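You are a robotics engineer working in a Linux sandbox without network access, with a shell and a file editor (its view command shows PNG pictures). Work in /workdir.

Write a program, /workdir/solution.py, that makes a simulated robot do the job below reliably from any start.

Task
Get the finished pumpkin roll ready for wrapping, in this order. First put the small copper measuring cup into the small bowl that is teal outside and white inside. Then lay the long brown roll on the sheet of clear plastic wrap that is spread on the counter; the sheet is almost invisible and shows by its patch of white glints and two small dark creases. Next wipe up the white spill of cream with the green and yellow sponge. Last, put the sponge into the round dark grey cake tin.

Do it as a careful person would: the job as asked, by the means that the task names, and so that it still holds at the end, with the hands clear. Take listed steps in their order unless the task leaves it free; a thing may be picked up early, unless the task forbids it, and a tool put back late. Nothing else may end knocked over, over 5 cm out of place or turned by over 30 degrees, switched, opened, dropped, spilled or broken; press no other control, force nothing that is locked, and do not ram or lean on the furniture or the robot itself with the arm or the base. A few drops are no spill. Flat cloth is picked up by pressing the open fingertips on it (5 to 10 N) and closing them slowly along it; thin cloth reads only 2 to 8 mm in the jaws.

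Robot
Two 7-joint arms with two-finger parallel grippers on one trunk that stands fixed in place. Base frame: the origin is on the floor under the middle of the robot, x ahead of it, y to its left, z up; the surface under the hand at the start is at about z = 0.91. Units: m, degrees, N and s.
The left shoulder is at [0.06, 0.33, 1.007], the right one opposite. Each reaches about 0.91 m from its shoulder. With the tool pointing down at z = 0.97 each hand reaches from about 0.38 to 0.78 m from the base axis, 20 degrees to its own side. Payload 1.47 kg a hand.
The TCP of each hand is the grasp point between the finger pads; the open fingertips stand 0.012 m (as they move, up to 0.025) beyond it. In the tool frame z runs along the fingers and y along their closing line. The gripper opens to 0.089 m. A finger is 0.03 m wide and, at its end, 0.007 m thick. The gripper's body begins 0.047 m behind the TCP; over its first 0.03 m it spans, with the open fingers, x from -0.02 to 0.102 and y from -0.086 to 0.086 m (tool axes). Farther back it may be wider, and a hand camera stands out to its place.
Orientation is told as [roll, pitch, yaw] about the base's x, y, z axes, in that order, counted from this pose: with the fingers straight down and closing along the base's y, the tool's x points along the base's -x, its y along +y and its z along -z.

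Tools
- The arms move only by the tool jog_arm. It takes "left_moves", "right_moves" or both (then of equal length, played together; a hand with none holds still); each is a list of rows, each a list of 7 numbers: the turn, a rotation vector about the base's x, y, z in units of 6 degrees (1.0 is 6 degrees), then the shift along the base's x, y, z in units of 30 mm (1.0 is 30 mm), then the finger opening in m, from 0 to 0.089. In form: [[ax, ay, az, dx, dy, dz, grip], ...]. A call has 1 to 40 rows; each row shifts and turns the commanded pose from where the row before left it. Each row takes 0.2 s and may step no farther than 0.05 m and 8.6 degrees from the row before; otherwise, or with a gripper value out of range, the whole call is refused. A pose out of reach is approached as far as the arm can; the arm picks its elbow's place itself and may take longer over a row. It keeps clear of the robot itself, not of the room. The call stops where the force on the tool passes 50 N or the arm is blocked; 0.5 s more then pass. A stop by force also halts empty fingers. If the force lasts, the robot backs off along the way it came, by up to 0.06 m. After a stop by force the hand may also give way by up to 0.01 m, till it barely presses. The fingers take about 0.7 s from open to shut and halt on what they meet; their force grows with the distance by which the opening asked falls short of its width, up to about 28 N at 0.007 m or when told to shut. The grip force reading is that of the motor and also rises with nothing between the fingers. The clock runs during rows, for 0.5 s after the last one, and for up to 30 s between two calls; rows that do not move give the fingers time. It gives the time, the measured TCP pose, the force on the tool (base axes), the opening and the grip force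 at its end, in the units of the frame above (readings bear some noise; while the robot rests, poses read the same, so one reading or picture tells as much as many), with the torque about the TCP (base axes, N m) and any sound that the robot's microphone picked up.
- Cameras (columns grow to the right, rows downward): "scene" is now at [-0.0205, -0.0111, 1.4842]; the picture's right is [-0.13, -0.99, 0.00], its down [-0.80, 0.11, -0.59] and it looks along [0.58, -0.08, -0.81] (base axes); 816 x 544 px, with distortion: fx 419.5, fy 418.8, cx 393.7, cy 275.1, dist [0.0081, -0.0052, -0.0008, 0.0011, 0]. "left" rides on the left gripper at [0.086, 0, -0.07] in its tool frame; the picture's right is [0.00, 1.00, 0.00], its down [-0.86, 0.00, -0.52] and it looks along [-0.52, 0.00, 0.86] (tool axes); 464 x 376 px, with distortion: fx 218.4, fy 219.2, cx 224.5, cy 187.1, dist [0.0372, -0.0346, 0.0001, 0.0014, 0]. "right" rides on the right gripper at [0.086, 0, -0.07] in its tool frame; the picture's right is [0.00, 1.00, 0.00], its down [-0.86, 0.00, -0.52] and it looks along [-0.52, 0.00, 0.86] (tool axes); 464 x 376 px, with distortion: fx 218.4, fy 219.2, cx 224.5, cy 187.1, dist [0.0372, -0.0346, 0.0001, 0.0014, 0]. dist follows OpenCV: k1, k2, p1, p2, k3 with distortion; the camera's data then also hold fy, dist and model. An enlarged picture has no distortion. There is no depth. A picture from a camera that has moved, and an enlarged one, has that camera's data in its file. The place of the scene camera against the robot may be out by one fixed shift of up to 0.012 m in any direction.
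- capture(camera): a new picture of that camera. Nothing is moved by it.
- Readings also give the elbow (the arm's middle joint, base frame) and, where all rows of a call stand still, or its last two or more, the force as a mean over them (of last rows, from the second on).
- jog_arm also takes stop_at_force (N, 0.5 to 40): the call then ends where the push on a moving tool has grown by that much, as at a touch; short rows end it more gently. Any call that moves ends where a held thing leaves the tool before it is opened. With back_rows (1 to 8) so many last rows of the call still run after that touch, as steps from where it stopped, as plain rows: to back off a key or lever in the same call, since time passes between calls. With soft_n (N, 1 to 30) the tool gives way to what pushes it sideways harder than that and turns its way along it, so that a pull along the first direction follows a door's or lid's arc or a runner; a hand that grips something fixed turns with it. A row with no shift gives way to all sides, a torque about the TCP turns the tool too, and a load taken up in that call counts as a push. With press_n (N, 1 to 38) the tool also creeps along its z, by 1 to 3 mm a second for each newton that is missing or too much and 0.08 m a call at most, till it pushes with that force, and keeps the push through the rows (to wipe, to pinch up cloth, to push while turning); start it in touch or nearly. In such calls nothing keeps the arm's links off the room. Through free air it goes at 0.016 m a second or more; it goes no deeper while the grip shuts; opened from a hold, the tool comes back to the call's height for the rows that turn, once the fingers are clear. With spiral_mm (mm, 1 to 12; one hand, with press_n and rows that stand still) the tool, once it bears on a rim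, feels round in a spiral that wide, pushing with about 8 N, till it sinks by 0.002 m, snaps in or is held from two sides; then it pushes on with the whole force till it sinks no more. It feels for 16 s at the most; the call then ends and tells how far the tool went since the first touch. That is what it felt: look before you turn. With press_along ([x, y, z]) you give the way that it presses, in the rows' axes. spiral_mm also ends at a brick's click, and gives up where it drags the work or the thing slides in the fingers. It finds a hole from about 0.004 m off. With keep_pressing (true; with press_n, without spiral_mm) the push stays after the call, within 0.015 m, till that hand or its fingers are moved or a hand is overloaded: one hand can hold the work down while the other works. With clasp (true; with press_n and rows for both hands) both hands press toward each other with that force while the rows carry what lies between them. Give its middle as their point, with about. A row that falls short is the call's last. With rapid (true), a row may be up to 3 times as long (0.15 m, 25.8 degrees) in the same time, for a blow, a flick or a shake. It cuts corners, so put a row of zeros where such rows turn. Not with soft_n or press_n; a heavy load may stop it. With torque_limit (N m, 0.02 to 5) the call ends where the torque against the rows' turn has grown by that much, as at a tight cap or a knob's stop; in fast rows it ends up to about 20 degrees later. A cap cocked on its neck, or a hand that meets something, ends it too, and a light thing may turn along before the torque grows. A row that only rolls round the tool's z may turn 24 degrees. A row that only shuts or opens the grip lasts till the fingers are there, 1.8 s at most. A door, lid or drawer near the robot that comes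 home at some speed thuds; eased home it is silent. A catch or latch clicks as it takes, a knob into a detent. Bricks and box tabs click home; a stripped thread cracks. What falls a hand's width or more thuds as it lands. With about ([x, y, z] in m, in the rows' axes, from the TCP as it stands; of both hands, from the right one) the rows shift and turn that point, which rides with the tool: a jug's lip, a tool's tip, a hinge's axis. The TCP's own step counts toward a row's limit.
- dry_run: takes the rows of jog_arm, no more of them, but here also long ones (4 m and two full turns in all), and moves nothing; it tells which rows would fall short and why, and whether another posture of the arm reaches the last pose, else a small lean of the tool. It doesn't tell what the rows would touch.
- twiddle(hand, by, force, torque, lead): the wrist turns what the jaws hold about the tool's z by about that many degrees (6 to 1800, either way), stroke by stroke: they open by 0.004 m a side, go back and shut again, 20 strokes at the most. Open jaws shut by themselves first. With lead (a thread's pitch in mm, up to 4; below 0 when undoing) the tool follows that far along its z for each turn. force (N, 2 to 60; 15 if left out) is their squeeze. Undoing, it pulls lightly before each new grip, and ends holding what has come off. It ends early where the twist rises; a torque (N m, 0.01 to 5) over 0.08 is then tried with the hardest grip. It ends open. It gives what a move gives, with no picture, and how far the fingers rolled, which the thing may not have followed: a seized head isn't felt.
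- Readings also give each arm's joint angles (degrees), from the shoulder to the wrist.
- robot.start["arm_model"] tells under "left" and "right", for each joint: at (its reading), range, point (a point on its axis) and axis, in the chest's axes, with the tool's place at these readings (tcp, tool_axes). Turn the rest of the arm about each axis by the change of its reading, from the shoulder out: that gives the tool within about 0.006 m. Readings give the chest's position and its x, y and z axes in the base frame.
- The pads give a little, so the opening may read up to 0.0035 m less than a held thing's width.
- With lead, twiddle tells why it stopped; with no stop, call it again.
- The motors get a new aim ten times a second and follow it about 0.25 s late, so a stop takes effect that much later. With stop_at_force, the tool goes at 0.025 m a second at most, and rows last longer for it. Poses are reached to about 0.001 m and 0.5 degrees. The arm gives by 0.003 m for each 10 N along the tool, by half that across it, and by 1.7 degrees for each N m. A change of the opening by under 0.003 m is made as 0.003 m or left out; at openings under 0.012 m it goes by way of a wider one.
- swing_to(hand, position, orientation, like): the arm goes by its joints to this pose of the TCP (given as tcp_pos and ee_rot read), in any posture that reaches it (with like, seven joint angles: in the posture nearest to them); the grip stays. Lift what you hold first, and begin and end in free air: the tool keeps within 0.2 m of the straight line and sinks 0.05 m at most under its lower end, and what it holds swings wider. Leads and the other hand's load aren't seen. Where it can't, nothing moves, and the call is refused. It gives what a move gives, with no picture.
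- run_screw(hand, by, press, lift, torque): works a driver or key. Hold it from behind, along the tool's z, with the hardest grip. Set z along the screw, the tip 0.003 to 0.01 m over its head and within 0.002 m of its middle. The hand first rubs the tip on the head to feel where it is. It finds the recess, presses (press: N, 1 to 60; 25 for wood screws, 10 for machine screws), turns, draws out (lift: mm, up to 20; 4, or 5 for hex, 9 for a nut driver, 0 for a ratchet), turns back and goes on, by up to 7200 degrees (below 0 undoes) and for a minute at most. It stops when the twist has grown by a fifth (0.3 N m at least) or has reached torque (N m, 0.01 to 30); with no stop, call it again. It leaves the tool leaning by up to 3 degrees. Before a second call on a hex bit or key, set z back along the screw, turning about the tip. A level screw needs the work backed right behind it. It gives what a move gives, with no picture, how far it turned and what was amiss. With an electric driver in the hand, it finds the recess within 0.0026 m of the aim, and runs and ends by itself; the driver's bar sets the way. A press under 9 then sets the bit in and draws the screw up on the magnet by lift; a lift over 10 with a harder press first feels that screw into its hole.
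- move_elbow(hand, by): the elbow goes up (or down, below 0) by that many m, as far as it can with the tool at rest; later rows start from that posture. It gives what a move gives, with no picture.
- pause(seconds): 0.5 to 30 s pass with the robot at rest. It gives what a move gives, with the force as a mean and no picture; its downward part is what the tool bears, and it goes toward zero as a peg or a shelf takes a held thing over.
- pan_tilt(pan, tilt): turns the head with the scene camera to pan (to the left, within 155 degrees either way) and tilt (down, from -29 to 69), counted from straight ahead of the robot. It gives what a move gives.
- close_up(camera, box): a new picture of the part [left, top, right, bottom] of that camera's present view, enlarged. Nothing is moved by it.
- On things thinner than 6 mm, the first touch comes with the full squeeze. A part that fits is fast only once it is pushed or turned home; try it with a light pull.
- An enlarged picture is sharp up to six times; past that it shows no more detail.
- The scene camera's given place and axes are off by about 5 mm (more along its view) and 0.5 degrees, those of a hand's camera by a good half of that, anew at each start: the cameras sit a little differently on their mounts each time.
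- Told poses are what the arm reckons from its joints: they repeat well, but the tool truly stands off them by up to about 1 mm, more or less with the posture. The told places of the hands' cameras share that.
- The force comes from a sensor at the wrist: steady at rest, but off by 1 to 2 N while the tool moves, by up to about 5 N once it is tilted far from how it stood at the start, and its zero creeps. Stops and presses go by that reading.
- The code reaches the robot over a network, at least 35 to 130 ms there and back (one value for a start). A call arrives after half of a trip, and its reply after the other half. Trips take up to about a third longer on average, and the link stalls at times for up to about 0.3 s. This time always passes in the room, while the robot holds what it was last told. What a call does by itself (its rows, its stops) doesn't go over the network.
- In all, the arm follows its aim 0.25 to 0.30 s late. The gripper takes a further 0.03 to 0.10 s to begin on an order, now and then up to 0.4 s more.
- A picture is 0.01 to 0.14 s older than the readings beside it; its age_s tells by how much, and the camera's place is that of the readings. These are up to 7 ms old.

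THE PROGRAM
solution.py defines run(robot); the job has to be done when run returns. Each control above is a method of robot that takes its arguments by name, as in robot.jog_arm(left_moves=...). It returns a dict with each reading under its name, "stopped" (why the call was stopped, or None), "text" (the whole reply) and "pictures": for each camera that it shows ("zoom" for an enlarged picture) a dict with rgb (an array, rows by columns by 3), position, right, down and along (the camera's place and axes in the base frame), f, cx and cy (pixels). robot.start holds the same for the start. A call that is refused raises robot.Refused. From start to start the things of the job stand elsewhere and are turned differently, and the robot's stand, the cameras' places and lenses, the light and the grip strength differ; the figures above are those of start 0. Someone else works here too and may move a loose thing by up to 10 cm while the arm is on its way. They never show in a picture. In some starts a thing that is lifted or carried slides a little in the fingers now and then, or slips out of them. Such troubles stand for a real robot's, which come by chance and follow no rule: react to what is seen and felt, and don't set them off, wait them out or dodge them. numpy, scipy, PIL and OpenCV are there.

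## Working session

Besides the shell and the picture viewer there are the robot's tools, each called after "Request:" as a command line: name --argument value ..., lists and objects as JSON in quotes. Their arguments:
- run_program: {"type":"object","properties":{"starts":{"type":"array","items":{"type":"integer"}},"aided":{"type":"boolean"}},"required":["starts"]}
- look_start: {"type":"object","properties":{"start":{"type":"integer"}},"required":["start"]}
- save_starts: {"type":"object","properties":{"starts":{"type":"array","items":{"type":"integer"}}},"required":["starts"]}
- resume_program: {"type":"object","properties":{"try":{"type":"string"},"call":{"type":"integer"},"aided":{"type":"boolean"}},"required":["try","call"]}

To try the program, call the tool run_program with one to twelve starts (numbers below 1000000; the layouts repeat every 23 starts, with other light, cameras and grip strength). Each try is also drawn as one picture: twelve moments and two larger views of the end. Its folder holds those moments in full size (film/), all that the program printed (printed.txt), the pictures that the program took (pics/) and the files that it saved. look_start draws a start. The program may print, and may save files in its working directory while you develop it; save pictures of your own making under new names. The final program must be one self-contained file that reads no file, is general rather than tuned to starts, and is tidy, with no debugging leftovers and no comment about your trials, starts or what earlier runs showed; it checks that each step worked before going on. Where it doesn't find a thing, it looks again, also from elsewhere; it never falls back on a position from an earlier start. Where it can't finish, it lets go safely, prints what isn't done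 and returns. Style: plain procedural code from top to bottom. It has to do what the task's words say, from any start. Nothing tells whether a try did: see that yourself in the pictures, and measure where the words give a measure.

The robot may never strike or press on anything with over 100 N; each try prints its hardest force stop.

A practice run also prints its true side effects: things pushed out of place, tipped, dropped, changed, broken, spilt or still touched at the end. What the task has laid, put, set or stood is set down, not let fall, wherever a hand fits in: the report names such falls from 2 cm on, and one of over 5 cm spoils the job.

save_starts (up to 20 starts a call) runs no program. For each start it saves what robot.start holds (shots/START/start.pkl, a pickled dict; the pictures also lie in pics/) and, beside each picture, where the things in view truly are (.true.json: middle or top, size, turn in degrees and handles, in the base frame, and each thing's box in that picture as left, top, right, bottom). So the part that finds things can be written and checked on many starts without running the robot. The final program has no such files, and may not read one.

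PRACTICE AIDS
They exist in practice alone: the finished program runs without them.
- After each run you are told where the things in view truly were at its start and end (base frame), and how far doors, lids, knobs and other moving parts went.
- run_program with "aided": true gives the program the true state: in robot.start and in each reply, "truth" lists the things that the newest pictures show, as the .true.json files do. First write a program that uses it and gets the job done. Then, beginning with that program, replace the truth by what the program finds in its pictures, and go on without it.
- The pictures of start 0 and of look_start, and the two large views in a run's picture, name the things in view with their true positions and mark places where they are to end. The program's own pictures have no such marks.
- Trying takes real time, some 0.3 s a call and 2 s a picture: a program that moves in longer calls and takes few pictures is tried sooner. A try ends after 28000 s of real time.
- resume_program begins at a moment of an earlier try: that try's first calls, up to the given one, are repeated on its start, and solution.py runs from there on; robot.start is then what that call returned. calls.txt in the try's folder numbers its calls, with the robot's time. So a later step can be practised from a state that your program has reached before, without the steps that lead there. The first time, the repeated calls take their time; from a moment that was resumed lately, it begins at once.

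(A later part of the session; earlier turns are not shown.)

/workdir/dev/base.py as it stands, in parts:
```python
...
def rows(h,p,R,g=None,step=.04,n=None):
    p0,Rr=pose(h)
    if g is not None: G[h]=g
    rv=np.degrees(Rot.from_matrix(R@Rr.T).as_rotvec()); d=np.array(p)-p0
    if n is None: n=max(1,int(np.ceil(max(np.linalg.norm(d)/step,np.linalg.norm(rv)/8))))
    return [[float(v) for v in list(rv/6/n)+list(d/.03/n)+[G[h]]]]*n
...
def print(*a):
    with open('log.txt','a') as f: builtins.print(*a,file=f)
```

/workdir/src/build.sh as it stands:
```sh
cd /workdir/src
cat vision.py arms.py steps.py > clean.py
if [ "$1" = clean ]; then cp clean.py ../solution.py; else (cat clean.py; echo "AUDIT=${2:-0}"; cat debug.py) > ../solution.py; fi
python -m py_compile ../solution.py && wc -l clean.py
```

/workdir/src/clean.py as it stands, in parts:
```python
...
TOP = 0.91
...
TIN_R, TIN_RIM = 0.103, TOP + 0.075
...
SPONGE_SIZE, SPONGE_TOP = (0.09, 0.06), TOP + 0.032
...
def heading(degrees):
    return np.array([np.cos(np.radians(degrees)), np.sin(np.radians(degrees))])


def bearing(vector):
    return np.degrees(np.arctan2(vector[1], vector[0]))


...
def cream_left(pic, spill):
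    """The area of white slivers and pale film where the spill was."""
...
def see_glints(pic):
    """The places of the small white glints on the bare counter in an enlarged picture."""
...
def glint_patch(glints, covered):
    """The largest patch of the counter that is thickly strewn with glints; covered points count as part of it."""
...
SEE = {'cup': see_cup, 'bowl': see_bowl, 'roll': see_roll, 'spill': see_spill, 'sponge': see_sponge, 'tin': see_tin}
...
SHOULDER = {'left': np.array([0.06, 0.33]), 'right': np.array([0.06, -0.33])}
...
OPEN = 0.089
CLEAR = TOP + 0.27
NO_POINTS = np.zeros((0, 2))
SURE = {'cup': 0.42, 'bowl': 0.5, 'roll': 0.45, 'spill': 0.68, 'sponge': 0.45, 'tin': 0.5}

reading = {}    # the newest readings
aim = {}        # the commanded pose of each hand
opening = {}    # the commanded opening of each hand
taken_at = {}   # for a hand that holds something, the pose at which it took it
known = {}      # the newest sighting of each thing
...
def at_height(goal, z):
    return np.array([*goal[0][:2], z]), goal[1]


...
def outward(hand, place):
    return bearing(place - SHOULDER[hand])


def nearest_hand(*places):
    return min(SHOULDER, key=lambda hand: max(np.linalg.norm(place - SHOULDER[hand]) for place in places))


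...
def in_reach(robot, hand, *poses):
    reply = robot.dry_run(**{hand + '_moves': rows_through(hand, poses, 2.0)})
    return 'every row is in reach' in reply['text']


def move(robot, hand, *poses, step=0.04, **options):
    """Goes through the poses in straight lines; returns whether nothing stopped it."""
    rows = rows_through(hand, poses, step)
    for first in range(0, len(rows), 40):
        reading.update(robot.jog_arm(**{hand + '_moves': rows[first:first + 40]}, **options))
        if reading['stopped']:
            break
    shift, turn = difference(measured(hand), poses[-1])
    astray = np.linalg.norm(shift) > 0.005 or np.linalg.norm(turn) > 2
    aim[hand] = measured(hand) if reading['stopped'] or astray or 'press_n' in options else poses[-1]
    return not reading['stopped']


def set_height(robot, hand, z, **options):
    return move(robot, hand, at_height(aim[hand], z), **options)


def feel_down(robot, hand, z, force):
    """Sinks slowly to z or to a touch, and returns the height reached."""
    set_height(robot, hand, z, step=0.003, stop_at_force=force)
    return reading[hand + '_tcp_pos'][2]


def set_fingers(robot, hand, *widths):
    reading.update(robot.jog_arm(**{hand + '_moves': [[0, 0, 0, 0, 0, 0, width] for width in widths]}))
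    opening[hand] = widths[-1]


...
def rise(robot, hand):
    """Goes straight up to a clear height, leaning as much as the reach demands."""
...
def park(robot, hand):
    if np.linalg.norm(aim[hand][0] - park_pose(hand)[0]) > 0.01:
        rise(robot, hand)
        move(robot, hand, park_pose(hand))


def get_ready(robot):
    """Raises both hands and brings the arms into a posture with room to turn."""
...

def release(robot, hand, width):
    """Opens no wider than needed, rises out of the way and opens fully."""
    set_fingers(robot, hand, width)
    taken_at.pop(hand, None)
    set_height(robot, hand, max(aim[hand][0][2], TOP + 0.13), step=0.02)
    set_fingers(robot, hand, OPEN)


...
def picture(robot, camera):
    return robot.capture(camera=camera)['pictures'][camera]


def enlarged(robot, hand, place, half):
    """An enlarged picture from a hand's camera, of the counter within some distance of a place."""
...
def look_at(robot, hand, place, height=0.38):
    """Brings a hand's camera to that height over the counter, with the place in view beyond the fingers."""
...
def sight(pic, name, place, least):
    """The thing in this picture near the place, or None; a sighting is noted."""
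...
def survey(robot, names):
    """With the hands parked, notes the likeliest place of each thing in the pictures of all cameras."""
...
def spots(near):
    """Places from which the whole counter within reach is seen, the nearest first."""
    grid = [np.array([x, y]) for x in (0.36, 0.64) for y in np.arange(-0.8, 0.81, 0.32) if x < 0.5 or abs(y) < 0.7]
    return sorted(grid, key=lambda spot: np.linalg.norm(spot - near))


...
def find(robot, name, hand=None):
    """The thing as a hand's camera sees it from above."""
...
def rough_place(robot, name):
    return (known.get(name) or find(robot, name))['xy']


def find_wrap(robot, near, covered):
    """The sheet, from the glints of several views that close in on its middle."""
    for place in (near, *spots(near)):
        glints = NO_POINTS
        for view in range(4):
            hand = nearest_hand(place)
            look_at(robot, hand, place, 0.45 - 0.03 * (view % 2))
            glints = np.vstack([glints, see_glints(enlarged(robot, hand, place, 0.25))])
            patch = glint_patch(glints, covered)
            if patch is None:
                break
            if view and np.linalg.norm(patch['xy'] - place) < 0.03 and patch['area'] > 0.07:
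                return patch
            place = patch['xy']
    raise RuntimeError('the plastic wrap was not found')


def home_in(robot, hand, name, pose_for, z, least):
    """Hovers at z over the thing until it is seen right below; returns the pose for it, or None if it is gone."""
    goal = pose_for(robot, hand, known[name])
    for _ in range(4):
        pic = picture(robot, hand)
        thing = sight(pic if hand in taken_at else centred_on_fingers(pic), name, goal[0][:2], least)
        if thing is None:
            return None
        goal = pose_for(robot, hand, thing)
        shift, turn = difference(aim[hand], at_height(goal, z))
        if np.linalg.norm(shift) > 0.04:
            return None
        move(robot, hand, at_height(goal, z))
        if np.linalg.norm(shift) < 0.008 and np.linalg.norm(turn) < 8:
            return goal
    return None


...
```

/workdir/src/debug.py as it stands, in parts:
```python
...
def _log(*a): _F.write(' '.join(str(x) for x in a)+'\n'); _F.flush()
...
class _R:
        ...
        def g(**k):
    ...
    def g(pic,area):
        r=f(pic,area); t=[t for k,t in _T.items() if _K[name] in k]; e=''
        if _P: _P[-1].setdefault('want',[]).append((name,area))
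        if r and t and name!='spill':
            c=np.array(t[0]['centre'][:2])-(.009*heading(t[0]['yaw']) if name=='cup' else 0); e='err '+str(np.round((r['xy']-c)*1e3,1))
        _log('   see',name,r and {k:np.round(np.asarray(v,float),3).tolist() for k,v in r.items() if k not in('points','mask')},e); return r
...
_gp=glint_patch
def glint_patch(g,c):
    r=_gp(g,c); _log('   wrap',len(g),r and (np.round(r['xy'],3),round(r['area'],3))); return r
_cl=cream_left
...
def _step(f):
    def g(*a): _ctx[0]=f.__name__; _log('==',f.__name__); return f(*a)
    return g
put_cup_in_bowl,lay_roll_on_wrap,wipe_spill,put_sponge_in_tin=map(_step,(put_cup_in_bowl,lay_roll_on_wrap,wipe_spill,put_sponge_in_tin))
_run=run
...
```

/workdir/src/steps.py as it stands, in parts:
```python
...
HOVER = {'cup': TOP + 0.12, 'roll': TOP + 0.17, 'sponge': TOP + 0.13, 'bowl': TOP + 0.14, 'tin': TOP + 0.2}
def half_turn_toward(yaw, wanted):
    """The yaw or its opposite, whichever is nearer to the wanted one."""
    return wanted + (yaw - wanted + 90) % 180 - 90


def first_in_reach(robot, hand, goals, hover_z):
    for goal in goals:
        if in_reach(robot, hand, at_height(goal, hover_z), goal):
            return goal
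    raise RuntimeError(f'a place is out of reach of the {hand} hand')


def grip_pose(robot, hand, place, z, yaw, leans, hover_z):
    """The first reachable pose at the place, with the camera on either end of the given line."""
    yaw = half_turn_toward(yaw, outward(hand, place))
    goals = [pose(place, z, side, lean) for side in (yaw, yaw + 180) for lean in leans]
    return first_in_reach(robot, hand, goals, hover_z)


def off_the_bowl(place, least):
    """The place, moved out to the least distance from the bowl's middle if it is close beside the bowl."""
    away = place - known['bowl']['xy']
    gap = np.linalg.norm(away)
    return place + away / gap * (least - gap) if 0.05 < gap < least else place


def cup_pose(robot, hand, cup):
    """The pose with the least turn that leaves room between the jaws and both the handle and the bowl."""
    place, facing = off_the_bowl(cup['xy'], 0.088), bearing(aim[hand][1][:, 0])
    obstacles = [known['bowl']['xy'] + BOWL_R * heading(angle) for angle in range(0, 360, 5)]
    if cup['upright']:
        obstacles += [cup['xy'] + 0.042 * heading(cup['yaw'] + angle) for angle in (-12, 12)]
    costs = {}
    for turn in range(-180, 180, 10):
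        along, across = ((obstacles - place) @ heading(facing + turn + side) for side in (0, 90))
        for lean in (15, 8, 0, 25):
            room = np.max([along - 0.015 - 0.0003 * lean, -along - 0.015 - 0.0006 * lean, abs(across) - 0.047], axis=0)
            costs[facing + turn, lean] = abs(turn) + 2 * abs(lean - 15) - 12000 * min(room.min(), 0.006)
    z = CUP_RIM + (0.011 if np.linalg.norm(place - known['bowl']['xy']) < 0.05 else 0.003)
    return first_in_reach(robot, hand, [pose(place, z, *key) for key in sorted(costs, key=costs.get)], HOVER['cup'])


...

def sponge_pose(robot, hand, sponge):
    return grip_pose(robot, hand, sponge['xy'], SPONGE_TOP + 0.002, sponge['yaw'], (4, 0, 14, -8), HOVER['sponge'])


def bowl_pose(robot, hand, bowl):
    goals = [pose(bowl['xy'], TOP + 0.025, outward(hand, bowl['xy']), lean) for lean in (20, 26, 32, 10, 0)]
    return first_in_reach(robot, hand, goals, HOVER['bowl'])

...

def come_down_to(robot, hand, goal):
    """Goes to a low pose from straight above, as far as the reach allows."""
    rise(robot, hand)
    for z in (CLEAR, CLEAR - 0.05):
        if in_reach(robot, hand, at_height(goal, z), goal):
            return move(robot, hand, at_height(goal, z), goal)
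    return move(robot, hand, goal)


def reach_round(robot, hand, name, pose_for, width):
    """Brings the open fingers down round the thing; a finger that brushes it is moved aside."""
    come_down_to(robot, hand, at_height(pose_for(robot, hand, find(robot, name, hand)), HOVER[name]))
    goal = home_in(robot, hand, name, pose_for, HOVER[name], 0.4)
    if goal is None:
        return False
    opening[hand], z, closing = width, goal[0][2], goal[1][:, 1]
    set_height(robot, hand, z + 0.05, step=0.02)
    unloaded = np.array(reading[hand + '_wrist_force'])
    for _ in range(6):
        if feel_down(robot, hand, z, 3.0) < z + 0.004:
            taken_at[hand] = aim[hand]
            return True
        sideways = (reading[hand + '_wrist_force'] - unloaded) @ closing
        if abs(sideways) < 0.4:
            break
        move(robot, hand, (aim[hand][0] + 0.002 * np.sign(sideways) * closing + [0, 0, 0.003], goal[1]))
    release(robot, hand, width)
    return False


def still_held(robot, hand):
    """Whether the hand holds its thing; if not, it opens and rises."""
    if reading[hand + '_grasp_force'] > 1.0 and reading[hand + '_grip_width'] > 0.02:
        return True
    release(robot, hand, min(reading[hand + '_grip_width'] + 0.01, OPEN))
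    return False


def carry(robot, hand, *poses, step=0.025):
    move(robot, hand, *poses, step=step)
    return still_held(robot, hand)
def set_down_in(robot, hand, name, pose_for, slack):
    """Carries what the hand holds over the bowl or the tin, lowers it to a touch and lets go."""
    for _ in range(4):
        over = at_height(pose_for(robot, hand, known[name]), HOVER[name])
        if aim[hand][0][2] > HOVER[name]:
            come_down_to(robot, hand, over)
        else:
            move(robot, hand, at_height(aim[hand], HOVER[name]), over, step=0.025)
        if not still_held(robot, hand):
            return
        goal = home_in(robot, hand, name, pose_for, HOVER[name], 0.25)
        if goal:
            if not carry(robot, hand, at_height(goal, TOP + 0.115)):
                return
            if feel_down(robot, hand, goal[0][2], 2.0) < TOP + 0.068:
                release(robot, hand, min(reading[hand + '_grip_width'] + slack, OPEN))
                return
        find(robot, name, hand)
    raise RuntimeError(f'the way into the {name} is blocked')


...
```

```bash
cd /workdir; python - <<'E'
def sub(s,a,b):
    assert s.count(a)==1,(s.count(a),a); return s.replace(a,b)
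s=open('src/arms.py').read()
s=sub(s,"NO_POINTS = np.zeros((0, 2))\n","")
s=sub(s,"'cup': 0.42","'cup': 0.3")
s=sub(s,'''    """Goes through the poses in straight lines; returns whether nothing stopped it."""''','''    """Goes through the poses in straight lines; a hand that loses its thing stops, opens and rises."""''')
s=sub(s,'''    return not reading['stopped']
''','''    if 'left the tool' in (reading['stopped'] or ''):
        release(robot, hand, 0.01)
''')
s=sub(s,"    return move(robot, hand, at_height(aim[hand], z), **options)","    move(robot, hand, at_height(aim[hand], z), **options)")
s=sub(s,"    return move(robot, hand, goal)","    move(robot, hand, goal)")
s=sub(s,'''def release(robot, hand, width):
    """Opens no wider than needed, rises out of the way and opens fully."""
    set_fingers(robot, hand, width)
''','''def release(robot, hand, slack):
    """Opens by the slack, rises out of the way and opens fully."""
    set_fingers(robot, hand, min(reading[hand + '_grip_width'] + slack, OPEN))
''')
a=s.index('def find_wrap'); b=s.index('def home_in')
s=s[:a]+'''def find_wrap(robot, near):
    """The middle of the sheet, from the glints of several views that close in on it."""
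    for place in (near, *spots(near)):
        glints = []
        for view in range(4):
            hand = nearest_hand(place)
            look_at(robot, hand, place, 0.45 - 0.03 * (view % 2))
            glints.append(see_glints(enlarged(robot, hand, place, 0.25)))
            patch = glint_patch(np.vstack(glints))
            if patch is None or patch['score'] < 0.1:
                break
            if view and np.linalg.norm(patch['xy'] - place) < 0.03 and patch['score'] > 0.27:
                return patch['xy']
            place = patch['xy']
    raise RuntimeError('the plastic wrap was not found')


'''+s[b:]
s=sub(s,'''    for _ in range(4):
        pic = picture(robot, hand)''','''    for view in range(4):
        pic = picture(robot, hand)''')
s=sub(s,"np.linalg.norm(shift) < 0.008 and np.linalg.norm(turn) < 8:","np.linalg.norm(shift) < 0.008 and (view or np.linalg.norm(turn) < 8):")
open('src/arms.py','w').write(s)

s=open('src/steps.py').read()
s=sub(s,'''    if cup['upright']:
        obstacles += ''','''    obstacles += ''')
s=sub(s,'''def sponge_pose(robot, hand, sponge):
    return grip_pose(robot, hand, sponge['xy'], SPONGE_TOP + 0.002, sponge['yaw'], (4, 0, 14, -8), HOVER['sponge'])
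''','''def sponge_pose(robot, hand, sponge):
    """The pose across the sponge's width; close beside the tin the hand tips away from the rim."""
    goal = grip_pose(robot, hand, sponge['xy'], SPONGE_TOP + 0.002, sponge['yaw'], (4, 0, 14, -8), HOVER['sponge'])
    away = sponge['xy'] - known['tin']['xy']
    tip = 12 if TIN_R < np.linalg.norm(away) < 0.175 else 0
    return goal[0], Rotation.from_rotvec([*(tip * heading(bearing(away) + 90)), 0], degrees=True).as_matrix() @ goal[1]
''')
a=s.index('def come_down_to')
s=s[:a]+'''def come_down_to(robot, hand, goal):
    """Goes to a low pose from straight above, as far as the reach allows."""
    rise(robot, hand)
    for z in (CLEAR, CLEAR - 0.05):
        if in_reach(robot, hand, at_height(goal, z), goal):
            move(robot, hand, at_height(goal, z), goal)
            return
    move(robot, hand, goal)


def reach_round(robot, hand, name, pose_for, width):
    """Brings the open fingers down round the thing; a finger that brushes it is moved aside."""
    come_down_to(robot, hand, at_height(pose_for(robot, hand, find(robot, name, hand)), HOVER[name]))
    goal = home_in(robot, hand, name, pose_for, HOVER[name], SURE[name] - 0.05)
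    if goal is None:
        return False
    opening[hand], z, closing = width, goal[0][2], goal[1][:, 1]
    set_height(robot, hand, z + 0.05, step=0.02)
    unloaded = np.array(reading[hand + '_wrist_force'])
    for _ in range(6):
        if feel_down(robot, hand, z, 3.0) < z + 0.004:
            taken_at[hand] = aim[hand]
            return True
        sideways = (reading[hand + '_wrist_force'] - unloaded) @ closing
        if abs(sideways) < 0.4:
            break
        move(robot, hand, (aim[hand][0] + 0.002 * np.sign(sideways) * closing + [0, 0, 0.003], goal[1]))
    release(robot, hand, 0)
    return False


def holds(robot, hand):
    """Whether the hand holds a thing; one that turns out to be empty opens and rises."""
    if hand in taken_at and (reading[hand + '_grasp_force'] < 1.0 or reading[hand + '_grip_width'] < 0.02):
        release(robot, hand, 0.01)
    return hand in taken_at


def carry(robot, hand, *poses, step=0.025):
    """Moves a hand that holds a thing, and returns whether it still does."""
    if holds(robot, hand):
        move(robot, hand, *poses, step=step)
    return holds(robot, hand)


def take_cup(robot, hand):
    """Grips the cup and lifts it, first drawing it out from under the bowl's flare if it lies there."""
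    if not reach_round(robot, hand, 'cup', cup_pose, 0.076):
        return False
    set_fingers(robot, hand, 0.068, 0.061, 0.054, 0.045, 0.016)
    place, axes = aim[hand]
    free = np.array([*off_the_bowl(place[:2], 0.11), place[2] + 0.003]), axes
    return carry(robot, hand, free, step=0.015) and carry(robot, hand, at_height(free, HOVER['bowl']))


def take_roll(robot, hand):
    """Squeezes the soft roll in two light stages, only as far as its weight needs, and lifts it a little."""
    if not reach_round(robot, hand, 'roll', roll_pose, OPEN):
        return False
    low = aim[hand][0][2]
    set_fingers(robot, hand, 0.082, 0.076, 0.07, 0.064)
    set_height(robot, hand, low + 0.012, step=0.006)
    if hand in taken_at:
        set_fingers(robot, hand, 0.059, 0.054)
    return carry(robot, hand, at_height(aim[hand], low + 0.06), step=0.012)


def take_sponge(robot, hand):
    if not reach_round(robot, hand, 'sponge', sponge_pose, 0.078):
        return False
    set_fingers(robot, hand, 0.068, 0.058, 0.047)
    return carry(robot, hand, at_height(aim[hand], HOVER['sponge']))


def set_down_in(robot, hand, name, pose_for, slack):
    """Takes what the hand holds to the bowl or the tin and lets go at a touch; False if it is lost on the way."""
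    for _ in range(4):
        over = at_height(pose_for(robot, hand, known[name]), HOVER[name])
        if aim[hand][0][2] > HOVER[name] + 0.005:
            come_down_to(robot, hand, over)
        else:
            carry(robot, hand, at_height(aim[hand], HOVER[name]), over)
        goal = holds(robot, hand) and home_in(robot, hand, name, pose_for, HOVER[name], 0.25)
        if goal and carry(robot, hand, at_height(goal, TOP + 0.115)):
            if feel_down(robot, hand, goal[0][2], 2.0) < TOP + 0.068 and holds(robot, hand):
                release(robot, hand, slack)
                return True
        if not holds(robot, hand):
            return False
        find(robot, name, hand)
    raise RuntimeError(f'the way into the {name} is blocked')


def lies_in(robot, hand, name, vessel, radius):
    place = find(robot, vessel, hand)['xy']
    thing = sight(picture(robot, hand), name, place, 0.3)
    return thing is not None and np.linalg.norm(thing['xy'] - place) < radius


# ---------------------------------------------------------------- the job

def put_in(robot, name, take, vessel, pose_for, slack, radius):
    """Puts the cup or the sponge into its vessel; if it slips, it is taken again and set down properly."""
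    for _ in range(6):
        hand = next(iter(taken_at), None) or nearest_hand(rough_place(robot, name), rough_place(robot, vessel))
        find(robot, vessel, hand)
        if (holds(robot, hand) or take(robot, hand)) and set_down_in(robot, hand, vessel, pose_for, slack):
            if lies_in(robot, hand, name, vessel, radius):
                return
    if not lies_in(robot, hand, name, vessel, radius):
        raise RuntimeError(f'the {name} did not come to stay in the {vessel}')


def lay_roll_on_wrap(robot, first_guess):
    wrap = find_wrap(robot, first_guess)
    for _ in range(6):
        hand = nearest_hand(rough_place(robot, 'roll'), wrap)
        if not take_roll(robot, hand):
            continue
        if not carry(robot, hand, (np.array([*wrap, aim[hand][0][2]]), aim[hand][1]), step=0.015):
            continue
        known['roll']['xy'] = wrap
        feel_down(robot, hand, taken_at[hand][0][2], 7.0)
        if not holds(robot, hand):
            continue
        release(robot, hand, OPEN)
        roll, wrap = find(robot, 'roll', hand), find_wrap(robot, wrap)
        if np.linalg.norm(roll['xy'] - wrap) < 0.045:
            return
    raise RuntimeError('the roll did not come to lie on the wrap')


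def rub(robot, hand, spill):
    """Rubs the sponge to and fro over the spill in three lanes that run past the tin; False if it is lost."""
    out, held = outward(hand, spill['xy']), taken_at[hand][1]
    goals = []
    for yaw in (half_turn_toward(bearing(known['tin']['xy'] - spill['xy']), out), out):
        turn = Rotation.from_euler('z', yaw - bearing(held[:, 0]), degrees=True)
        goals.append((np.array([*spill['xy'], TOP + 0.06]), turn.as_matrix() @ held))
    goal = first_in_reach(robot, hand, goals, HOVER['sponge'])
    come_down_to(robot, hand, goal)
    z = holds(robot, hand) and feel_down(robot, hand, TOP + 0.026, 3.0)
    if not holds(robot, hand):
        return False
    lengthwise, crosswise = heading(bearing(goal[1][:, 0])), heading(bearing(goal[1][:, 1]))
    length, width = (abs((spill['points'] - spill['xy']) @ way).max() for way in (lengthwise, crosswise))
    lane = max(length - 0.028, 0.01)
    ends = [spill['xy'] + offset * lengthwise + side * (width + 0.02) * crosswise
            for offset in (0, lane, -lane) for side in (1, -1, 1)]
    move(robot, hand, *((np.array([*end, z]), goal[1]) for end in (*ends, spill['xy'])),
         step=0.014, press_n=5, press_along=[0, 0, -1])
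    return carry(robot, hand, at_height(aim[hand], HOVER['sponge']))


def wipe_spill(robot):
    """Returns whether the counter looks clean afterwards."""
    hand = nearest_hand(*(rough_place(robot, name) for name in ('spill', 'sponge', 'tin')))
    tin, spill = find(robot, 'tin', hand), find(robot, 'spill', hand)
    for attempt in range(6):
        if not holds(robot, hand):
            hand = nearest_hand(rough_place(robot, 'sponge'), spill['xy'], tin['xy'])
        if (holds(robot, hand) or take_sponge(robot, hand)) and rub(robot, hand, spill):
            look_at(robot, hand, spill['xy'] + 0.04 * (attempt % 2) * heading(90))
            if holds(robot, hand) and cream_left(enlarged(robot, hand, spill['xy'], 0.1), spill) < 0.00005:
                return True
    return False


def clear_hands(robot):
    """Sets down whatever is still held where it was taken, and parks both hands."""
    for hand, place in list(taken_at.items()):
        z = max(aim[hand][0][2], TOP + 0.13)
        if carry(robot, hand, at_height(aim[hand], z), at_height(place, z), at_height(place, place[0][2] + 0.05)):
            feel_down(robot, hand, place[0][2], 4.0)
            release(robot, hand, 0.035)
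    for hand in SHOULDER:
        park(robot, hand)


def run(robot):
    to_do = ['cup into bowl', 'roll onto wrap', 'wiping up the spill', 'sponge into tin']
    try:
        get_ready(robot)
        survey(robot, SEE)
        cup_stood = rough_place(robot, 'cup')
        put_in(robot, 'cup', take_cup, 'bowl', bowl_pose, slack=0.009, radius=0.045)
        to_do.remove('cup into bowl')
        lay_roll_on_wrap(robot, cup_stood)
        to_do.remove('roll onto wrap')
        if wipe_spill(robot):
            to_do.remove('wiping up the spill')
        put_in(robot, 'sponge', take_sponge, 'tin', tin_pose, slack=0.026, radius=0.07)
        to_do.remove('sponge into tin')
    except (RuntimeError, robot.Refused) as trouble:
        print(f'Stopped: {trouble}.')
    try:
        clear_hands(robot)
    except robot.Refused as refusal:
        print(f'The hands could not be parked: {refusal}')
    print(f'Not done: {", ".join(to_do)}.' if to_do else 'All four steps are done.')
'''
open('src/steps.py','w').write(s)

s=open('src/debug.py').read()
s=sub(s,'''def glint_patch(g,c):
    r=_gp(g,c); _log('   wrap',len(g),r and (np.round(r['xy'],3),round(r['area'],3))); return r''','''def glint_patch(g):
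    r=_gp(g); t=[t for k,t in _T.items() if 'wrap' in k]; _log('   wrap',len(g),r and (np.round(r['xy'],3),round(float(r['score']),2)),'err',r and t and np.round((r['xy']-t[0]['centre'][:2])*1e3)); return r''')
s=sub(s,'''    def g(*a): _ctx[0]=f.__name__; _log('==',f.__name__); return f(*a)''','''    def g(*a,**k): _ctx[0]=f.__name__+('_'+a[1] if f.__name__=='put_in' else ''); _log('==',_ctx[0]); return f(*a,**k)''')
s=sub(s,"put_cup_in_bowl,lay_roll_on_wrap,wipe_spill,put_sponge_in_tin=map(_step,(put_cup_in_bowl,lay_roll_on_wrap,wipe_spill,put_sponge_in_tin))","put_in,lay_roll_on_wrap,wipe_spill=map(_step,(put_in,lay_roll_on_wrap,wipe_spill))")
open('src/debug.py','w').write(s)
E
sh src/build.sh dev; python -m pyflakes src/clean.py 2>&1 | head; grep -n "if move\|not move\|if travel\|if come_down\|still_held" src/clean.py; cat dev/brief.sh
```

```text
837 clean.py
python3.13: No module named pyflakes
for d in /workdir/runs/$1; do echo "--- $(basename $d) $(cat $d/printed.txt | tr '\n' ' ')"; grep -E "TRUTH|STOP|dry|cream|sound" $d/log.txt | grep -vE "TRUTH pumpkin.*0.94[0-9]\] -> .*0.94[0-9]\] $|cream cm2 0.0$" | python3 -c "
import sys,re
n={}
for l in sys.stdin:
    if 'feel_down' in l and 'changed by' in l:
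        z=float(re.search(r', ([\d.]+)\] \[',l).group(1)); w=float(re.search(r' w ([\d.]+)',l).group(1)); print('  td z%.3f w%.3f'%(z,w),end='')
    else: print('\n',l.strip()[:170],end='')
print()"; done
```

```bash
cd /workdir; python - <<'E'
def sub(s,a,b):
    assert s.count(a)==1,(s.count(a),a); return s.replace(a,b)
s=open('src/steps.py').read()
s=sub(s,"_grasp_force'] < 1.0","_grasp_force'] < 2.0")
s=sub(s,'''def carry(robot, hand, *poses, step=0.025):''','''def carry(robot, hand, *poses, step=0.025, **options):''')
s=sub(s,"        move(robot, hand, *poses, step=step)\n","        move(robot, hand, *poses, step=step, **options)\n")
s=sub(s,'''    if hand in taken_at:
        set_fingers(robot, hand, 0.059''','''    if hand in taken_at:
        set_fingers(robot, hand, 0.059''')
s=sub(s,'''    z = holds(robot, hand) and feel_down(robot, hand, TOP + 0.026, 3.0)
    if not holds(robot, hand):
        return False
''','''    if not holds(robot, hand):
        return False
    z = feel_down(robot, hand, TOP + 0.026, 3.0)
''')
s=sub(s,'''    move(robot, hand, *((np.array([*end, z]), goal[1]) for end in (*ends, spill['xy'])),
         step=0.014, press_n=5, press_along=[0, 0, -1])
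''','''    carry(robot, hand, *((np.array([*end, z]), goal[1]) for end in (*ends, spill['xy'])),
          step=0.014, press_n=5, press_along=[0, 0, -1])
''')
open('src/steps.py','w').write(s)
E
cat > src/exp_fault.py <<'E'

# ======== dev fault injection: open the fingers in mid-carry and report it as a loss
import random as _rd
_orig_getattr=_R.__getattr__
_FS={'rnd':None,'done':{}}
def _ga(s,n):
    g=_orig_getattr(s,n)
    if n!='jog_arm': return g
    def h(**k):
        if _FS['rnd'] is None: _FS['rnd']=_rd.Random(int(s.start['right_tcp_pos'][0]*1e5)+SEED)
        rnd=_FS['rnd']; key=[x for x in k if x.endswith('_moves')][0]; hand=key[:-6]; rows=[list(r) for r in k[key]]
        c=_ctx[0]
        if hand in taken_at and len(k)==1 and len(rows)>=4 and any(abs(v)>1e-3 for v in rows[0][3:6]) and not _FS['done'].get(c) and rnd.random()<PROB[c]:
            _FS['done'][c]=1; i=rnd.randrange(1,len(rows)); rows=rows[:i+2]; w=min(OPEN,reading[hand+'_grip_width']+{'put_in_cup':.006,'lay_roll_on_wrap':.03}.get(c,.018))
            for r in rows[i:]: r[6]=w
            _log('   INJECT',c,i); o=dict(g(**{key:rows})); o['stopped']='the held thing left the tool'; return o
        return g(**k)
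    return h
_R.__getattr__=_ga
SEED=0; PROB={'put_in_cup':.6,'lay_roll_on_wrap':.35,'wipe_spill':.2,'put_in_sponge':.35}
E
sh src/build.sh dev
```

```text
837 clean.py
```

Request:
run_program --starts '[1003,10,70123,101,102,103]' --aided true

```text
start 1003: the program ran to its end; ended at 159 s after 130 calls; force stops 0; side effects: none; picture: runs/018_start1003/film.png
truly, at the start (base frame, m): copper measuring cup middle [0.56, -0.474, 0.925], turned 125.0 degrees; cereal bowl middle [0.686, -0.216, 0.944], turned -177.0 degrees; pumpkin roll middle [0.38, -0.161, 0.946]; plastic wrap sheet middle [0.425, -0.396, 0.91], its own corners [[0.245, -0.245, 0.91], [0.312, -0.495, 0.91], [0.605, -0.545, 0.91], [0.536, -0.327, 0.91]], 96% lying open; sponge middle [0.3, 0.1, 0.926]; cake tin middle [0.343, 0.266, 0.947], turned 178.0 degrees; tap lever middle [0.545, -0.093, 0.967], turned to 0.0 degrees (shut 0.0, open 55.0)
truly, at the end (base frame, m): copper measuring cup middle [0.677, -0.212, 0.933], turned 164.0 degrees; cereal bowl middle [0.686, -0.216, 0.944], turned -177.0 degrees; pumpkin roll middle [0.431, -0.404, 0.946]; plastic wrap sheet middle [0.425, -0.396, 0.91], its own corners [[0.245, -0.245, 0.91], [0.312, -0.495, 0.91], [0.605, -0.545, 0.91], [0.536, -0.327, 0.91]], 96% lying open; sponge middle [0.339, 0.264, 0.93]; cake tin middle [0.343, 0.266, 0.947], turned 178.0 degrees
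truly, parts that move: tap lever turns from 0 (shut) to 55 (open) degrees: 0 at the start, 0 to 0 on the way, 0 at the end
All four steps are done.

start 10: the program ran to its end; ended at 174 s after 137 calls; force stops 0; side effects: none; picture: runs/018_start10/film.png
truly, at the start (base frame, m): copper measuring cup middle [0.25, -0.317, 0.925], turned 151.0 degrees; cereal bowl middle [0.686, -0.225, 0.944], turned -90.0 degrees; pumpkin roll middle [0.38, -0.161, 0.946]; plastic wrap sheet middle [0.425, -0.396, 0.91], its own corners [[0.245, -0.245, 0.91], [0.312, -0.495, 0.91], [0.605, -0.545, 0.91], [0.536, -0.327, 0.91]], 96% lying open; sponge middle [0.244, 0.203, 0.926]; cake tin middle [0.489, 0.331, 0.947], turned -116.0 degrees; tap lever middle [0.545, -0.093, 0.967], turned to 0.0 degrees (shut 0.0, open 55.0)
truly, at the end (base frame, m): copper measuring cup middle [0.679, -0.227, 0.933], turned 162.0 degrees; cereal bowl middle [0.686, -0.225, 0.944], turned -90.0 degrees; pumpkin roll middle [0.421, -0.393, 0.946]; plastic wrap sheet middle [0.425, -0.396, 0.91], its own corners [[0.245, -0.245, 0.91], [0.312, -0.495, 0.91], [0.605, -0.545, 0.91], [0.536, -0.327, 0.91]], 96% lying open; sponge middle [0.482, 0.329, 0.93]; cake tin middle [0.489, 0.331, 0.947], turned -116.0 degrees
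truly, parts that move: tap lever turns from 0 (shut) to 55 (open) degrees: 0 at the start, 0 to 0 on the way, 0 at the end
All four steps are done.

start 70123: the program ran to its end; ended at 164 s after 129 calls; force stops 0; side effects: none; picture: runs/018_start70123/film.png
truly, at the start (base frame, m): copper measuring cup middle [0.467, -0.529, 0.925], turned -117.0 degrees; cereal bowl middle [0.68, -0.27, 0.944], turned -90.0 degrees; pumpkin roll middle [0.38, -0.161, 0.946]; plastic wrap sheet middle [0.425, -0.396, 0.91], its own corners [[0.245, -0.245, 0.91], [0.312, -0.495, 0.91], [0.605, -0.545, 0.91], [0.536, -0.327, 0.91]], 96% lying open; sponge middle [0.242, 0.147, 0.926]; cake tin middle [0.505, 0.215, 0.947], turned -163.0 degrees; tap lever middle [0.545, -0.093, 0.967], turned to 0.0 degrees (shut 0.0, open 55.0)
truly, at the end (base frame, m): copper measuring cup middle [0.688, -0.263, 0.933], turned -20.0 degrees; cereal bowl middle [0.68, -0.27, 0.944], turned -90.0 degrees; pumpkin roll middle [0.43, -0.395, 0.945]; plastic wrap sheet middle [0.425, -0.396, 0.91], its own corners [[0.245, -0.245, 0.91], [0.312, -0.495, 0.91], [0.605, -0.545, 0.91], [0.536, -0.327, 0.91]], 96% lying open; sponge middle [0.494, 0.221, 0.93]; cake tin middle [0.505, 0.215, 0.947], turned -163.0 degrees
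truly, parts that move: tap lever turns from 0 (shut) to 55 (open) degrees: 0 at the start, 0 to 0 on the way, 0 at the end
All four steps are done.

start 101: the program ran to its end; ended at 165 s after 152 calls; force stops 0; side effects: copper cup was dropped, not set down; sponge was laid on the spill, not wiped over it; copper measuring cup was let fall 23 cm into its place; picture: runs/018_start101/film.png
truly, at the start (base frame, m): copper measuring cup middle [0.549, -0.528, 0.925], turned 158.0 degrees; cereal bowl middle [0.689, -0.156, 0.944], turned 178.0 degrees; pumpkin roll middle [0.38, -0.161, 0.946]; plastic wrap sheet middle [0.425, -0.396, 0.91], its own corners [[0.245, -0.245, 0.91], [0.312, -0.495, 0.91], [0.605, -0.545, 0.91], [0.536, -0.327, 0.91]], 96% lying open; sponge middle [0.294, 0.193, 0.926]; cake tin middle [0.499, 0.216, 0.947], turned -78.0 degrees; tap lever middle [0.545, -0.093, 0.967], turned to 0.0 degrees (shut 0.0, open 55.0)
truly, at the end (base frame, m): copper measuring cup middle [0.679, -0.264, 0.925], turned 4.0 degrees; cereal bowl middle [0.689, -0.156, 0.944], turned 178.0 degrees; pumpkin roll middle [0.38, -0.162, 0.946]; plastic wrap sheet middle [0.425, -0.396, 0.91], its own corners [[0.245, -0.245, 0.91], [0.312, -0.495, 0.91], [0.603, -0.545, 0.91], [0.536, -0.327, 0.91]], 96% lying open; sponge middle [0.294, 0.193, 0.926]; cake tin middle [0.499, 0.216, 0.947], turned -78.0 degrees
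truly, parts that move: tap lever turns from 0 (shut) to 55 (open) degrees: 0 at the start, 0 to 0 on the way, 0 at the end
Stopped: the way into the bowl is blocked.
Not done: cup into bowl, roll onto wrap, wiping up the spill, sponge into tin.

start 102: the program ran to its end; ended at 163 s after 136 calls; force stops 0; side effects: none; picture: runs/018_start102/film.png
truly, at the start (base frame, m): copper measuring cup middle [0.25, -0.317, 0.925], turned 151.0 degrees; cereal bowl middle [0.686, -0.225, 0.944], turned -90.0 degrees; pumpkin roll middle [0.38, -0.161, 0.946]; plastic wrap sheet middle [0.425, -0.396, 0.91], its own corners [[0.245, -0.245, 0.91], [0.312, -0.495, 0.91], [0.605, -0.545, 0.91], [0.536, -0.327, 0.91]], 96% lying open; sponge middle [0.244, 0.203, 0.926]; cake tin middle [0.489, 0.331, 0.947], turned -116.0 degrees; tap lever middle [0.545, -0.093, 0.967], turned to 0.0 degrees (shut 0.0, open 55.0)
truly, at the end (base frame, m): copper measuring cup middle [0.677, -0.226, 0.933], turned 162.0 degrees; cereal bowl middle [0.686, -0.225, 0.944], turned -90.0 degrees; pumpkin roll middle [0.415, -0.396, 0.946]; plastic wrap sheet middle [0.425, -0.396, 0.91], its own corners [[0.245, -0.245, 0.91], [0.312, -0.495, 0.91], [0.605, -0.545, 0.91], [0.536, -0.327, 0.91]], 96% lying open; sponge middle [0.485, 0.33, 0.93]; cake tin middle [0.489, 0.331, 0.947], turned -116.0 degrees
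truly, parts that move: tap lever turns from 0 (shut) to 55 (open) degrees: 0 at the start, 0 to 0 on the way, 0 at the end
All four steps are done.

start 103: the program ran to its end; ended at 163 s after 134 calls; force stops 0; side effects: none; picture: runs/018_start103/film.png
truly, at the start (base frame, m): copper measuring cup middle [0.485, -0.498, 0.925], turned 42.0 degrees; cereal bowl middle [0.704, -0.42, 0.944], turned 13.0 degrees; pumpkin roll middle [0.38, -0.161, 0.946]; plastic wrap sheet middle [0.425, -0.396, 0.91], its own corners [[0.245, -0.245, 0.91], [0.312, -0.495, 0.91], [0.605, -0.545, 0.91], [0.536, -0.327, 0.91]], 96% lying open; sponge middle [0.297, 0.192, 0.926]; cake tin middle [0.508, 0.198, 0.947], turned 105.0 degrees; tap lever middle [0.545, -0.093, 0.967], turned to 0.0 degrees (shut 0.0, open 55.0)
truly, at the end (base frame, m): copper measuring cup middle [0.712, -0.412, 0.933], turned 25.0 degrees; cereal bowl middle [0.704, -0.42, 0.944], turned 13.0 degrees; pumpkin roll middle [0.428, -0.4, 0.946]; plastic wrap sheet middle [0.425, -0.396, 0.91], its own corners [[0.245, -0.245, 0.91], [0.312, -0.495, 0.91], [0.605, -0.545, 0.91], [0.536, -0.327, 0.91]], 96% lying open; sponge middle [0.5, 0.202, 0.93]; cake tin middle [0.508, 0.198, 0.947], turned 105.0 degrees
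truly, parts that move: tap lever turns from 0 (shut) to 55 (open) degrees: 0 at the start, 0 to 0 on the way, 0 at the end
All four steps are done.
```

```bash
cd /workdir; cut -c1-190 runs/018_start101/log.txt | sed -n 10,95p; for s in 1003 10 70123; do grep -h "left the tool" runs/018_start$s/log.txt | cut -c1-120; done
```

```text
   see bowl {'xy': [0.318, -0.482], 'score': 0.257} err [-370.6 -326.2]
   see roll {'xy': [0.377, -0.15], 'yaw': 6.203, 'size': [0.268, 0.094], 'area': 0.021, 'score': 0.69} err [-2.8 11.2]
   see roll None 
   see roll {'xy': [0.386, -0.173], 'yaw': 5.194, 'size': [0.247, 0.09], 'area': 0.019, 'score': 0.743} err [  5.6 -11.9]
   see spill {'xy': [0.353, -0.011], 'yaw': -90.0, 'size': [0.084, 0.064], 'area': 0.004, 'score': 0.934} 
   see spill {'xy': [0.347, -0.015], 'yaw': -90.0, 'size': [0.08, 0.064], 'area': 0.004, 'score': 0.882} 
   see spill {'xy': [0.352, -0.018], 'yaw': -90.0, 'size': [0.078, 0.058], 'area': 0.003, 'score': 0.886} 
   see sponge {'xy': [0.296, 0.194], 'yaw': -6.34, 'size': [0.096, 0.065], 'area': 0.006, 'score': 0.825} err [2.5 1.1]
   see sponge {'xy': [0.294, 0.194], 'yaw': -5.711, 'size': [0.092, 0.063], 'area': 0.005, 'score': 0.887} err [-0.2  0.5]
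   see sponge None 
   see tin {'xy': [0.503, 0.22], 'score': 0.861} err [4.4 3.6]
   see tin {'xy': [0.5, 0.22], 'score': 0.969} err [0.9 3.9]
   see tin {'xy': [0.152, -0.204], 'score': 0.283} err [-346.6 -420.3]
== put_in_cup
8 15.3 look_at/travel r [0.561, -0.195, 1.185] [0, 31, -165] F [0.0, -0.1, 0.2] w 0.0887 0.0  
   see bowl {'xy': [0.692, -0.155], 'score': 0.941} err [3.2 0.5]
10 17.6 look_at/travel r [0.455, -0.49, 1.191] [0, 26, 158] F [0.1, 0.1, -0.1] w 0.0887 0.1  
   see cup {'xy': [0.561, -0.533], 'score': 0.856, 'yaw': 155.0} err [ 4.1 -2.1]
14 20.0 reach_round/come_down_to r [0.562, -0.533, 1.031] [0, 15, 158] F [-0.2, 0.1, 0.5] w 0.0887 0.1  
   see cup {'xy': [0.563, -0.534], 'score': 0.858, 'yaw': 155.0} err [ 5.2 -2.6]
18 21.3 reach_round/home_in r [0.562, -0.534, 1.03] [0, 15, 158] F [-0.2, -0.1, 0.1] w 0.0887 0.0  
19 22.3 reach_round/set_height r [0.563, -0.534, 0.994] [0, 15, 158] F [-0.2, -0.1, 0.1] w 0.076 0.1  
20 26.3 feel_down/set_height r [0.562, -0.534, 0.944] [0, 15, 158] F [0.0, 0.1, 0.2] w 0.076 0.1  
21 28.7 put_in/take_cup/set_fingers r [0.563, -0.533, 0.944] [0, 15, 158] F [0.2, 0.9, 0.0] w 0.0552 26.8  
22 29.6 take_cup/carry r [0.562, -0.534, 0.946] [0, 15, 158] F [0.2, 1.1, -1.2] w 0.0552 27.1  
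   TRUTH copper measuring cup [0.549, -0.529, 0.928] -> [0.6, -0.428, 0.928] 175
23 31.4 take_cup/carry r [0.562, -0.534, 1.051] [0, 15, 158] F [0.1, 0.0, -0.1] w 0.0164 0.0 STOP stopped in row 5 (right hand): the held thing left the tool; the commanded pose is now the [
   TRUTH copper measuring cup [0.6, -0.428, 0.928] -> [0.608, -0.43, 0.925] 180
24 32.4 release/set_fingers r [0.562, -0.534, 1.051] [0, 15, 158] F [0.0, 0.0, 0.0] w 0.026 0.0  
25 33.2 release/set_height r [0.562, -0.534, 1.051] [0, 15, 158] F [-0.1, -0.2, 0.0] w 0.026 0.1  
26 34.4 release/set_fingers r [0.562, -0.534, 1.051] [0, 15, 158] F [0.0, 0.0, 0.0] w 0.0887 0.1  
28 36.2 travel/rise r [0.562, -0.534, 1.18] [0, 15, 158] F [0.2, -0.1, -0.5] w 0.0887 0.1  
29 38.6 look_at/travel r [0.551, -0.194, 1.185] [0, 31, -164] F [0.3, -0.6, 0.0] w 0.0887 0.0  
   see bowl {'xy': [0.692, -0.156], 'score': 0.932} err [ 2.6 -0.1]
31 41.0 look_at/travel r [0.454, -0.49, 1.189] [0, 26, 158] F [0.2, 0.0, -0.1] w 0.0887 0.1  
   see cup {'xy': [0.611, -0.443], 'score': 1.108, 'yaw': 150.0} err [-4.1 -8. ]
33 42.1 look_at/travel r [0.484, -0.416, 1.187] [0, 28, 168] F [0.4, -0.1, 0.0] w 0.0887 0.1  
   see cup {'xy': [0.614, -0.436], 'score': 1.089, 'yaw': 150.0} err [-1.6 -1. ]
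37 44.9 reach_round/come_down_to r [0.613, -0.436, 1.029] [0, 15, 169] F [0.0, 0.0, -0.3] w 0.0887 0.0  
   see cup {'xy': [0.619, -0.434], 'score': 0.698, 'yaw': -124.63} err [3.2 1.1]
41 47.1 reach_round/home_in r [0.618, -0.434, 1.03] [0, 15, -152] F [-0.2, -0.3, -0.1] w 0.0887 0.0  
   see cup {'xy': [0.619, -0.427], 'score': 0.687, 'yaw': -123.093} err [3.1 8.3]
44 48.1 reach_round/home_in r [0.618, -0.427, 1.029] [0, 15, -152] F [-0.1, -0.1, -0.1] w 0.0887 0.1  
45 49.2 reach_round/set_height r [0.619, -0.427, 0.993] [0, 15, -152] F [-0.2, 0.1, -0.2] w 0.0756 0.1  
46 53.2 feel_down/set_height r [0.619, -0.426, 0.943] [0, 15, -152] F [0.0, 0.2, -0.1] w 0.0756 0.2  
47 55.2 put_in/take_cup/set_fingers r [0.619, -0.427, 0.946] [0, 15, -152] F [0.8, -0.3, 3.9] w 0.0493 25.3  
48 56.0 take_cup/carry r [0.619, -0.427, 0.948] [0, 15, -152] F [0.8, -0.3, 2.9] w 0.048 21.9  
   TRUTH copper measuring cup [0.608, -0.425, 0.925] -> [0.614, -0.426, 0.932] 167
49 57.0 take_cup/carry r [0.618, -0.427, 0.998] [0, 15, -152] F [-0.5, 0.1, -0.3] w 0.0164 0.0 STOP stopped in row 3 (right hand): the held thing left the tool; the commanded pose is now the
   TRUTH copper measuring cup [0.614, -0.426, 0.932] -> [0.627, -0.419, 0.925] 180
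50 58.0 release/set_fingers r [0.618, -0.428, 0.998] [0, 15, -152] F [-0.2, -0.1, -0.4] w 0.0264 0.0  
51 59.2 release/set_height r [0.618, -0.427, 1.04] [0, 15, -152] F [0.1, -0.2, -0.3] w 0.0264 0.1  
52 60.6 release/set_fingers r [0.618, -0.427, 1.04] [0, 15, -152] F [0.0, -0.2, -0.1] w 0.0887 0.0  
54 62.4 travel/rise r [0.618, -0.428, 1.179] [0, 15, -152] F [0.5, -0.3, -0.9] w 0.0887 0.1  
55 64.4 look_at/travel r [0.551, -0.195, 1.185] [0, 31, -165] F [0.2, -0.3, 0.1] w 0.0887 0.0  
   see bowl {'xy': [0.693, -0.154], 'score': 0.943} err [4.4 1.6]
57 66.3 look_at/travel r [0.488, -0.404, 1.188] [0, 28, 170] F [0.4, -0.3, 0.2] w 0.0887 0.0  
   see cup {'xy': [0.631, -0.424], 'score': 1.102, 'yaw': 150.0} err [-3.3 -0.6]
61 68.9 reach_round/come_down_to r [0.632, -0.424, 1.03] [0, 15, 170] F [-0.4, 0.2, 0.5] w 0.0887 0.1  
   see cup {'xy': [0.638, -0.422], 'score': 0.705, 'yaw': -123.956} err [3.1 1.9]
65 71.1 reach_round/home_in r [0.638, -0.422, 1.03] [0, 15, -150] F [-0.1, -0.1, 0.2] w 0.0887 0.1  
   see cup {'xy': [0.638, -0.415], 'score': 0.738, 'yaw': -121.86} err [3.  8.4]
68 72.2 reach_round/home_in r [0.638, -0.415, 1.03] [0, 15, -150] F [0.0, -0.2, 0.0] w 0.0887 0.0  
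69 73.2 reach_round/set_height r [0.638, -0.416, 0.993] [0, 15, -150] F [-0.1, 0.3, 0.4] w 0.076 0.0  
70 77.3 feel_down/set_height r [0.638, -0.416, 0.943] [0, 15, -150] F [0.0, 0.3, 0.1] w 0.076 0.0  
71 79.7 put_in/take_cup/set_fingers r [0.639, -0.416, 0.946] [0, 15, -150] F [-0.8, 0.2, 4.2] w 0.0493 26.2  
72 80.5 take_cup/carry r [0.638, -0.416, 0.948] [0, 15, -150] F [-0.6, 0.1, 3.0] w 0.0484 22.9  
73 81.5 take_cup/carry r [0.637, -0.416, 0.998] [0, 15, -150] F [-0.3, -0.2, 0.0] w 0.0161 0.0 STOP stopped in row 3 (right hand): the held thing left the tool; the commanded pose is now the
74 82.5 release/set_fingers r [0.637, -0.416, 0.998] [0, 15, -150] F [0.0, 0.0, -0.1] w 0.026 0.1  
75 83.8 release/set_height r [0.638, -0.416, 1.04] [0, 15, -150] F [-0.1, -0.1, 0.3] w 0.026 0.0  
76 85.0 release/set_fingers r [0.637, -0.415, 1.04] [0, 15, -150] F [-0.1, 0.0, -0.1] w 0.0887 0.0  
78 86.8 travel/rise r [0.637, -0.415, 1.18] [0, 15, -150] F [-0.1, 0.3, 0.0] w 0.0887 0.0  
79 88.7 look_at/travel r [0.553, -0.195, 1.185] [0, 31, -165] F [0.2, -0.6, 0.0] w 0.0887 0.1  
   see bowl {'xy': [0.693, -0.155], 'score': 0.946} err [3.6 0.5]
81 90.6 look_at/travel r [0.496, -0.395, 1.187] [0, 30, 171] F [0.1, -0.2, 0.2] w 0.0887 0.0  
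   see cup {'xy': [0.63, -0.419], 'score': 1.095, 'yaw': 160.0} err [-2.4  0.3]
85 93.4 reach_round/come_down_to r [0.63, -0.419, 1.03] [0, 15, 171] F [-0.2, -0.1, 0.2] w 0.0887 0.1  
   see cup {'xy': [0.636, -0.417], 'score': 0.704, 'yaw': -119.726} err [4.  2.7]
89 95.6 reach_round/home_in r [0.637, -0.417, 1.03] [0, 15, -148] F [-0.1, -0.4, -0.1] w 0.0887 0.1  
   see cup {'xy': [0.636, -0.411], 'score': 0.719, 'yaw': -116.538} err [3.6 8.6]
92 96.7 reach_round/home_in r [0.637, -0.411, 1.03] [0, 15, -148] F [-0.2, 0.2, 0.0] w 0.0887 0.1  
93 97.7 reach_round/set_height r [0.637, -0.411, 0.994] [0, 15, -148] F [-0.2, 0.1, 0.1] w 0.076 0.1  
94 101.7 feel_down/set_height r [0.636, -0.41, 0.944] [0, 15, -148] F [0.1, 0.0, 0.1] w 0.076 0.0  
95 104.3 put_in/take_cup/set_fingers r [0.637, -0.411, 0.946] [0, 15, -148] F [-0.2, -0.1, 3.0] w 0.0487 25.3  
96 105.1 take_cup/carry r [0.637, -0.411, 0.948] [0, 15, -148] F [-0.3, 0.0, 2.2] w 0.0477 22.5  
97 106.8 take_cup/carry r [0.636, -0.411, 1.051] [0, 15, -148] F [0.0, 0.2, -0.9] w 0.0415 27.4  
```

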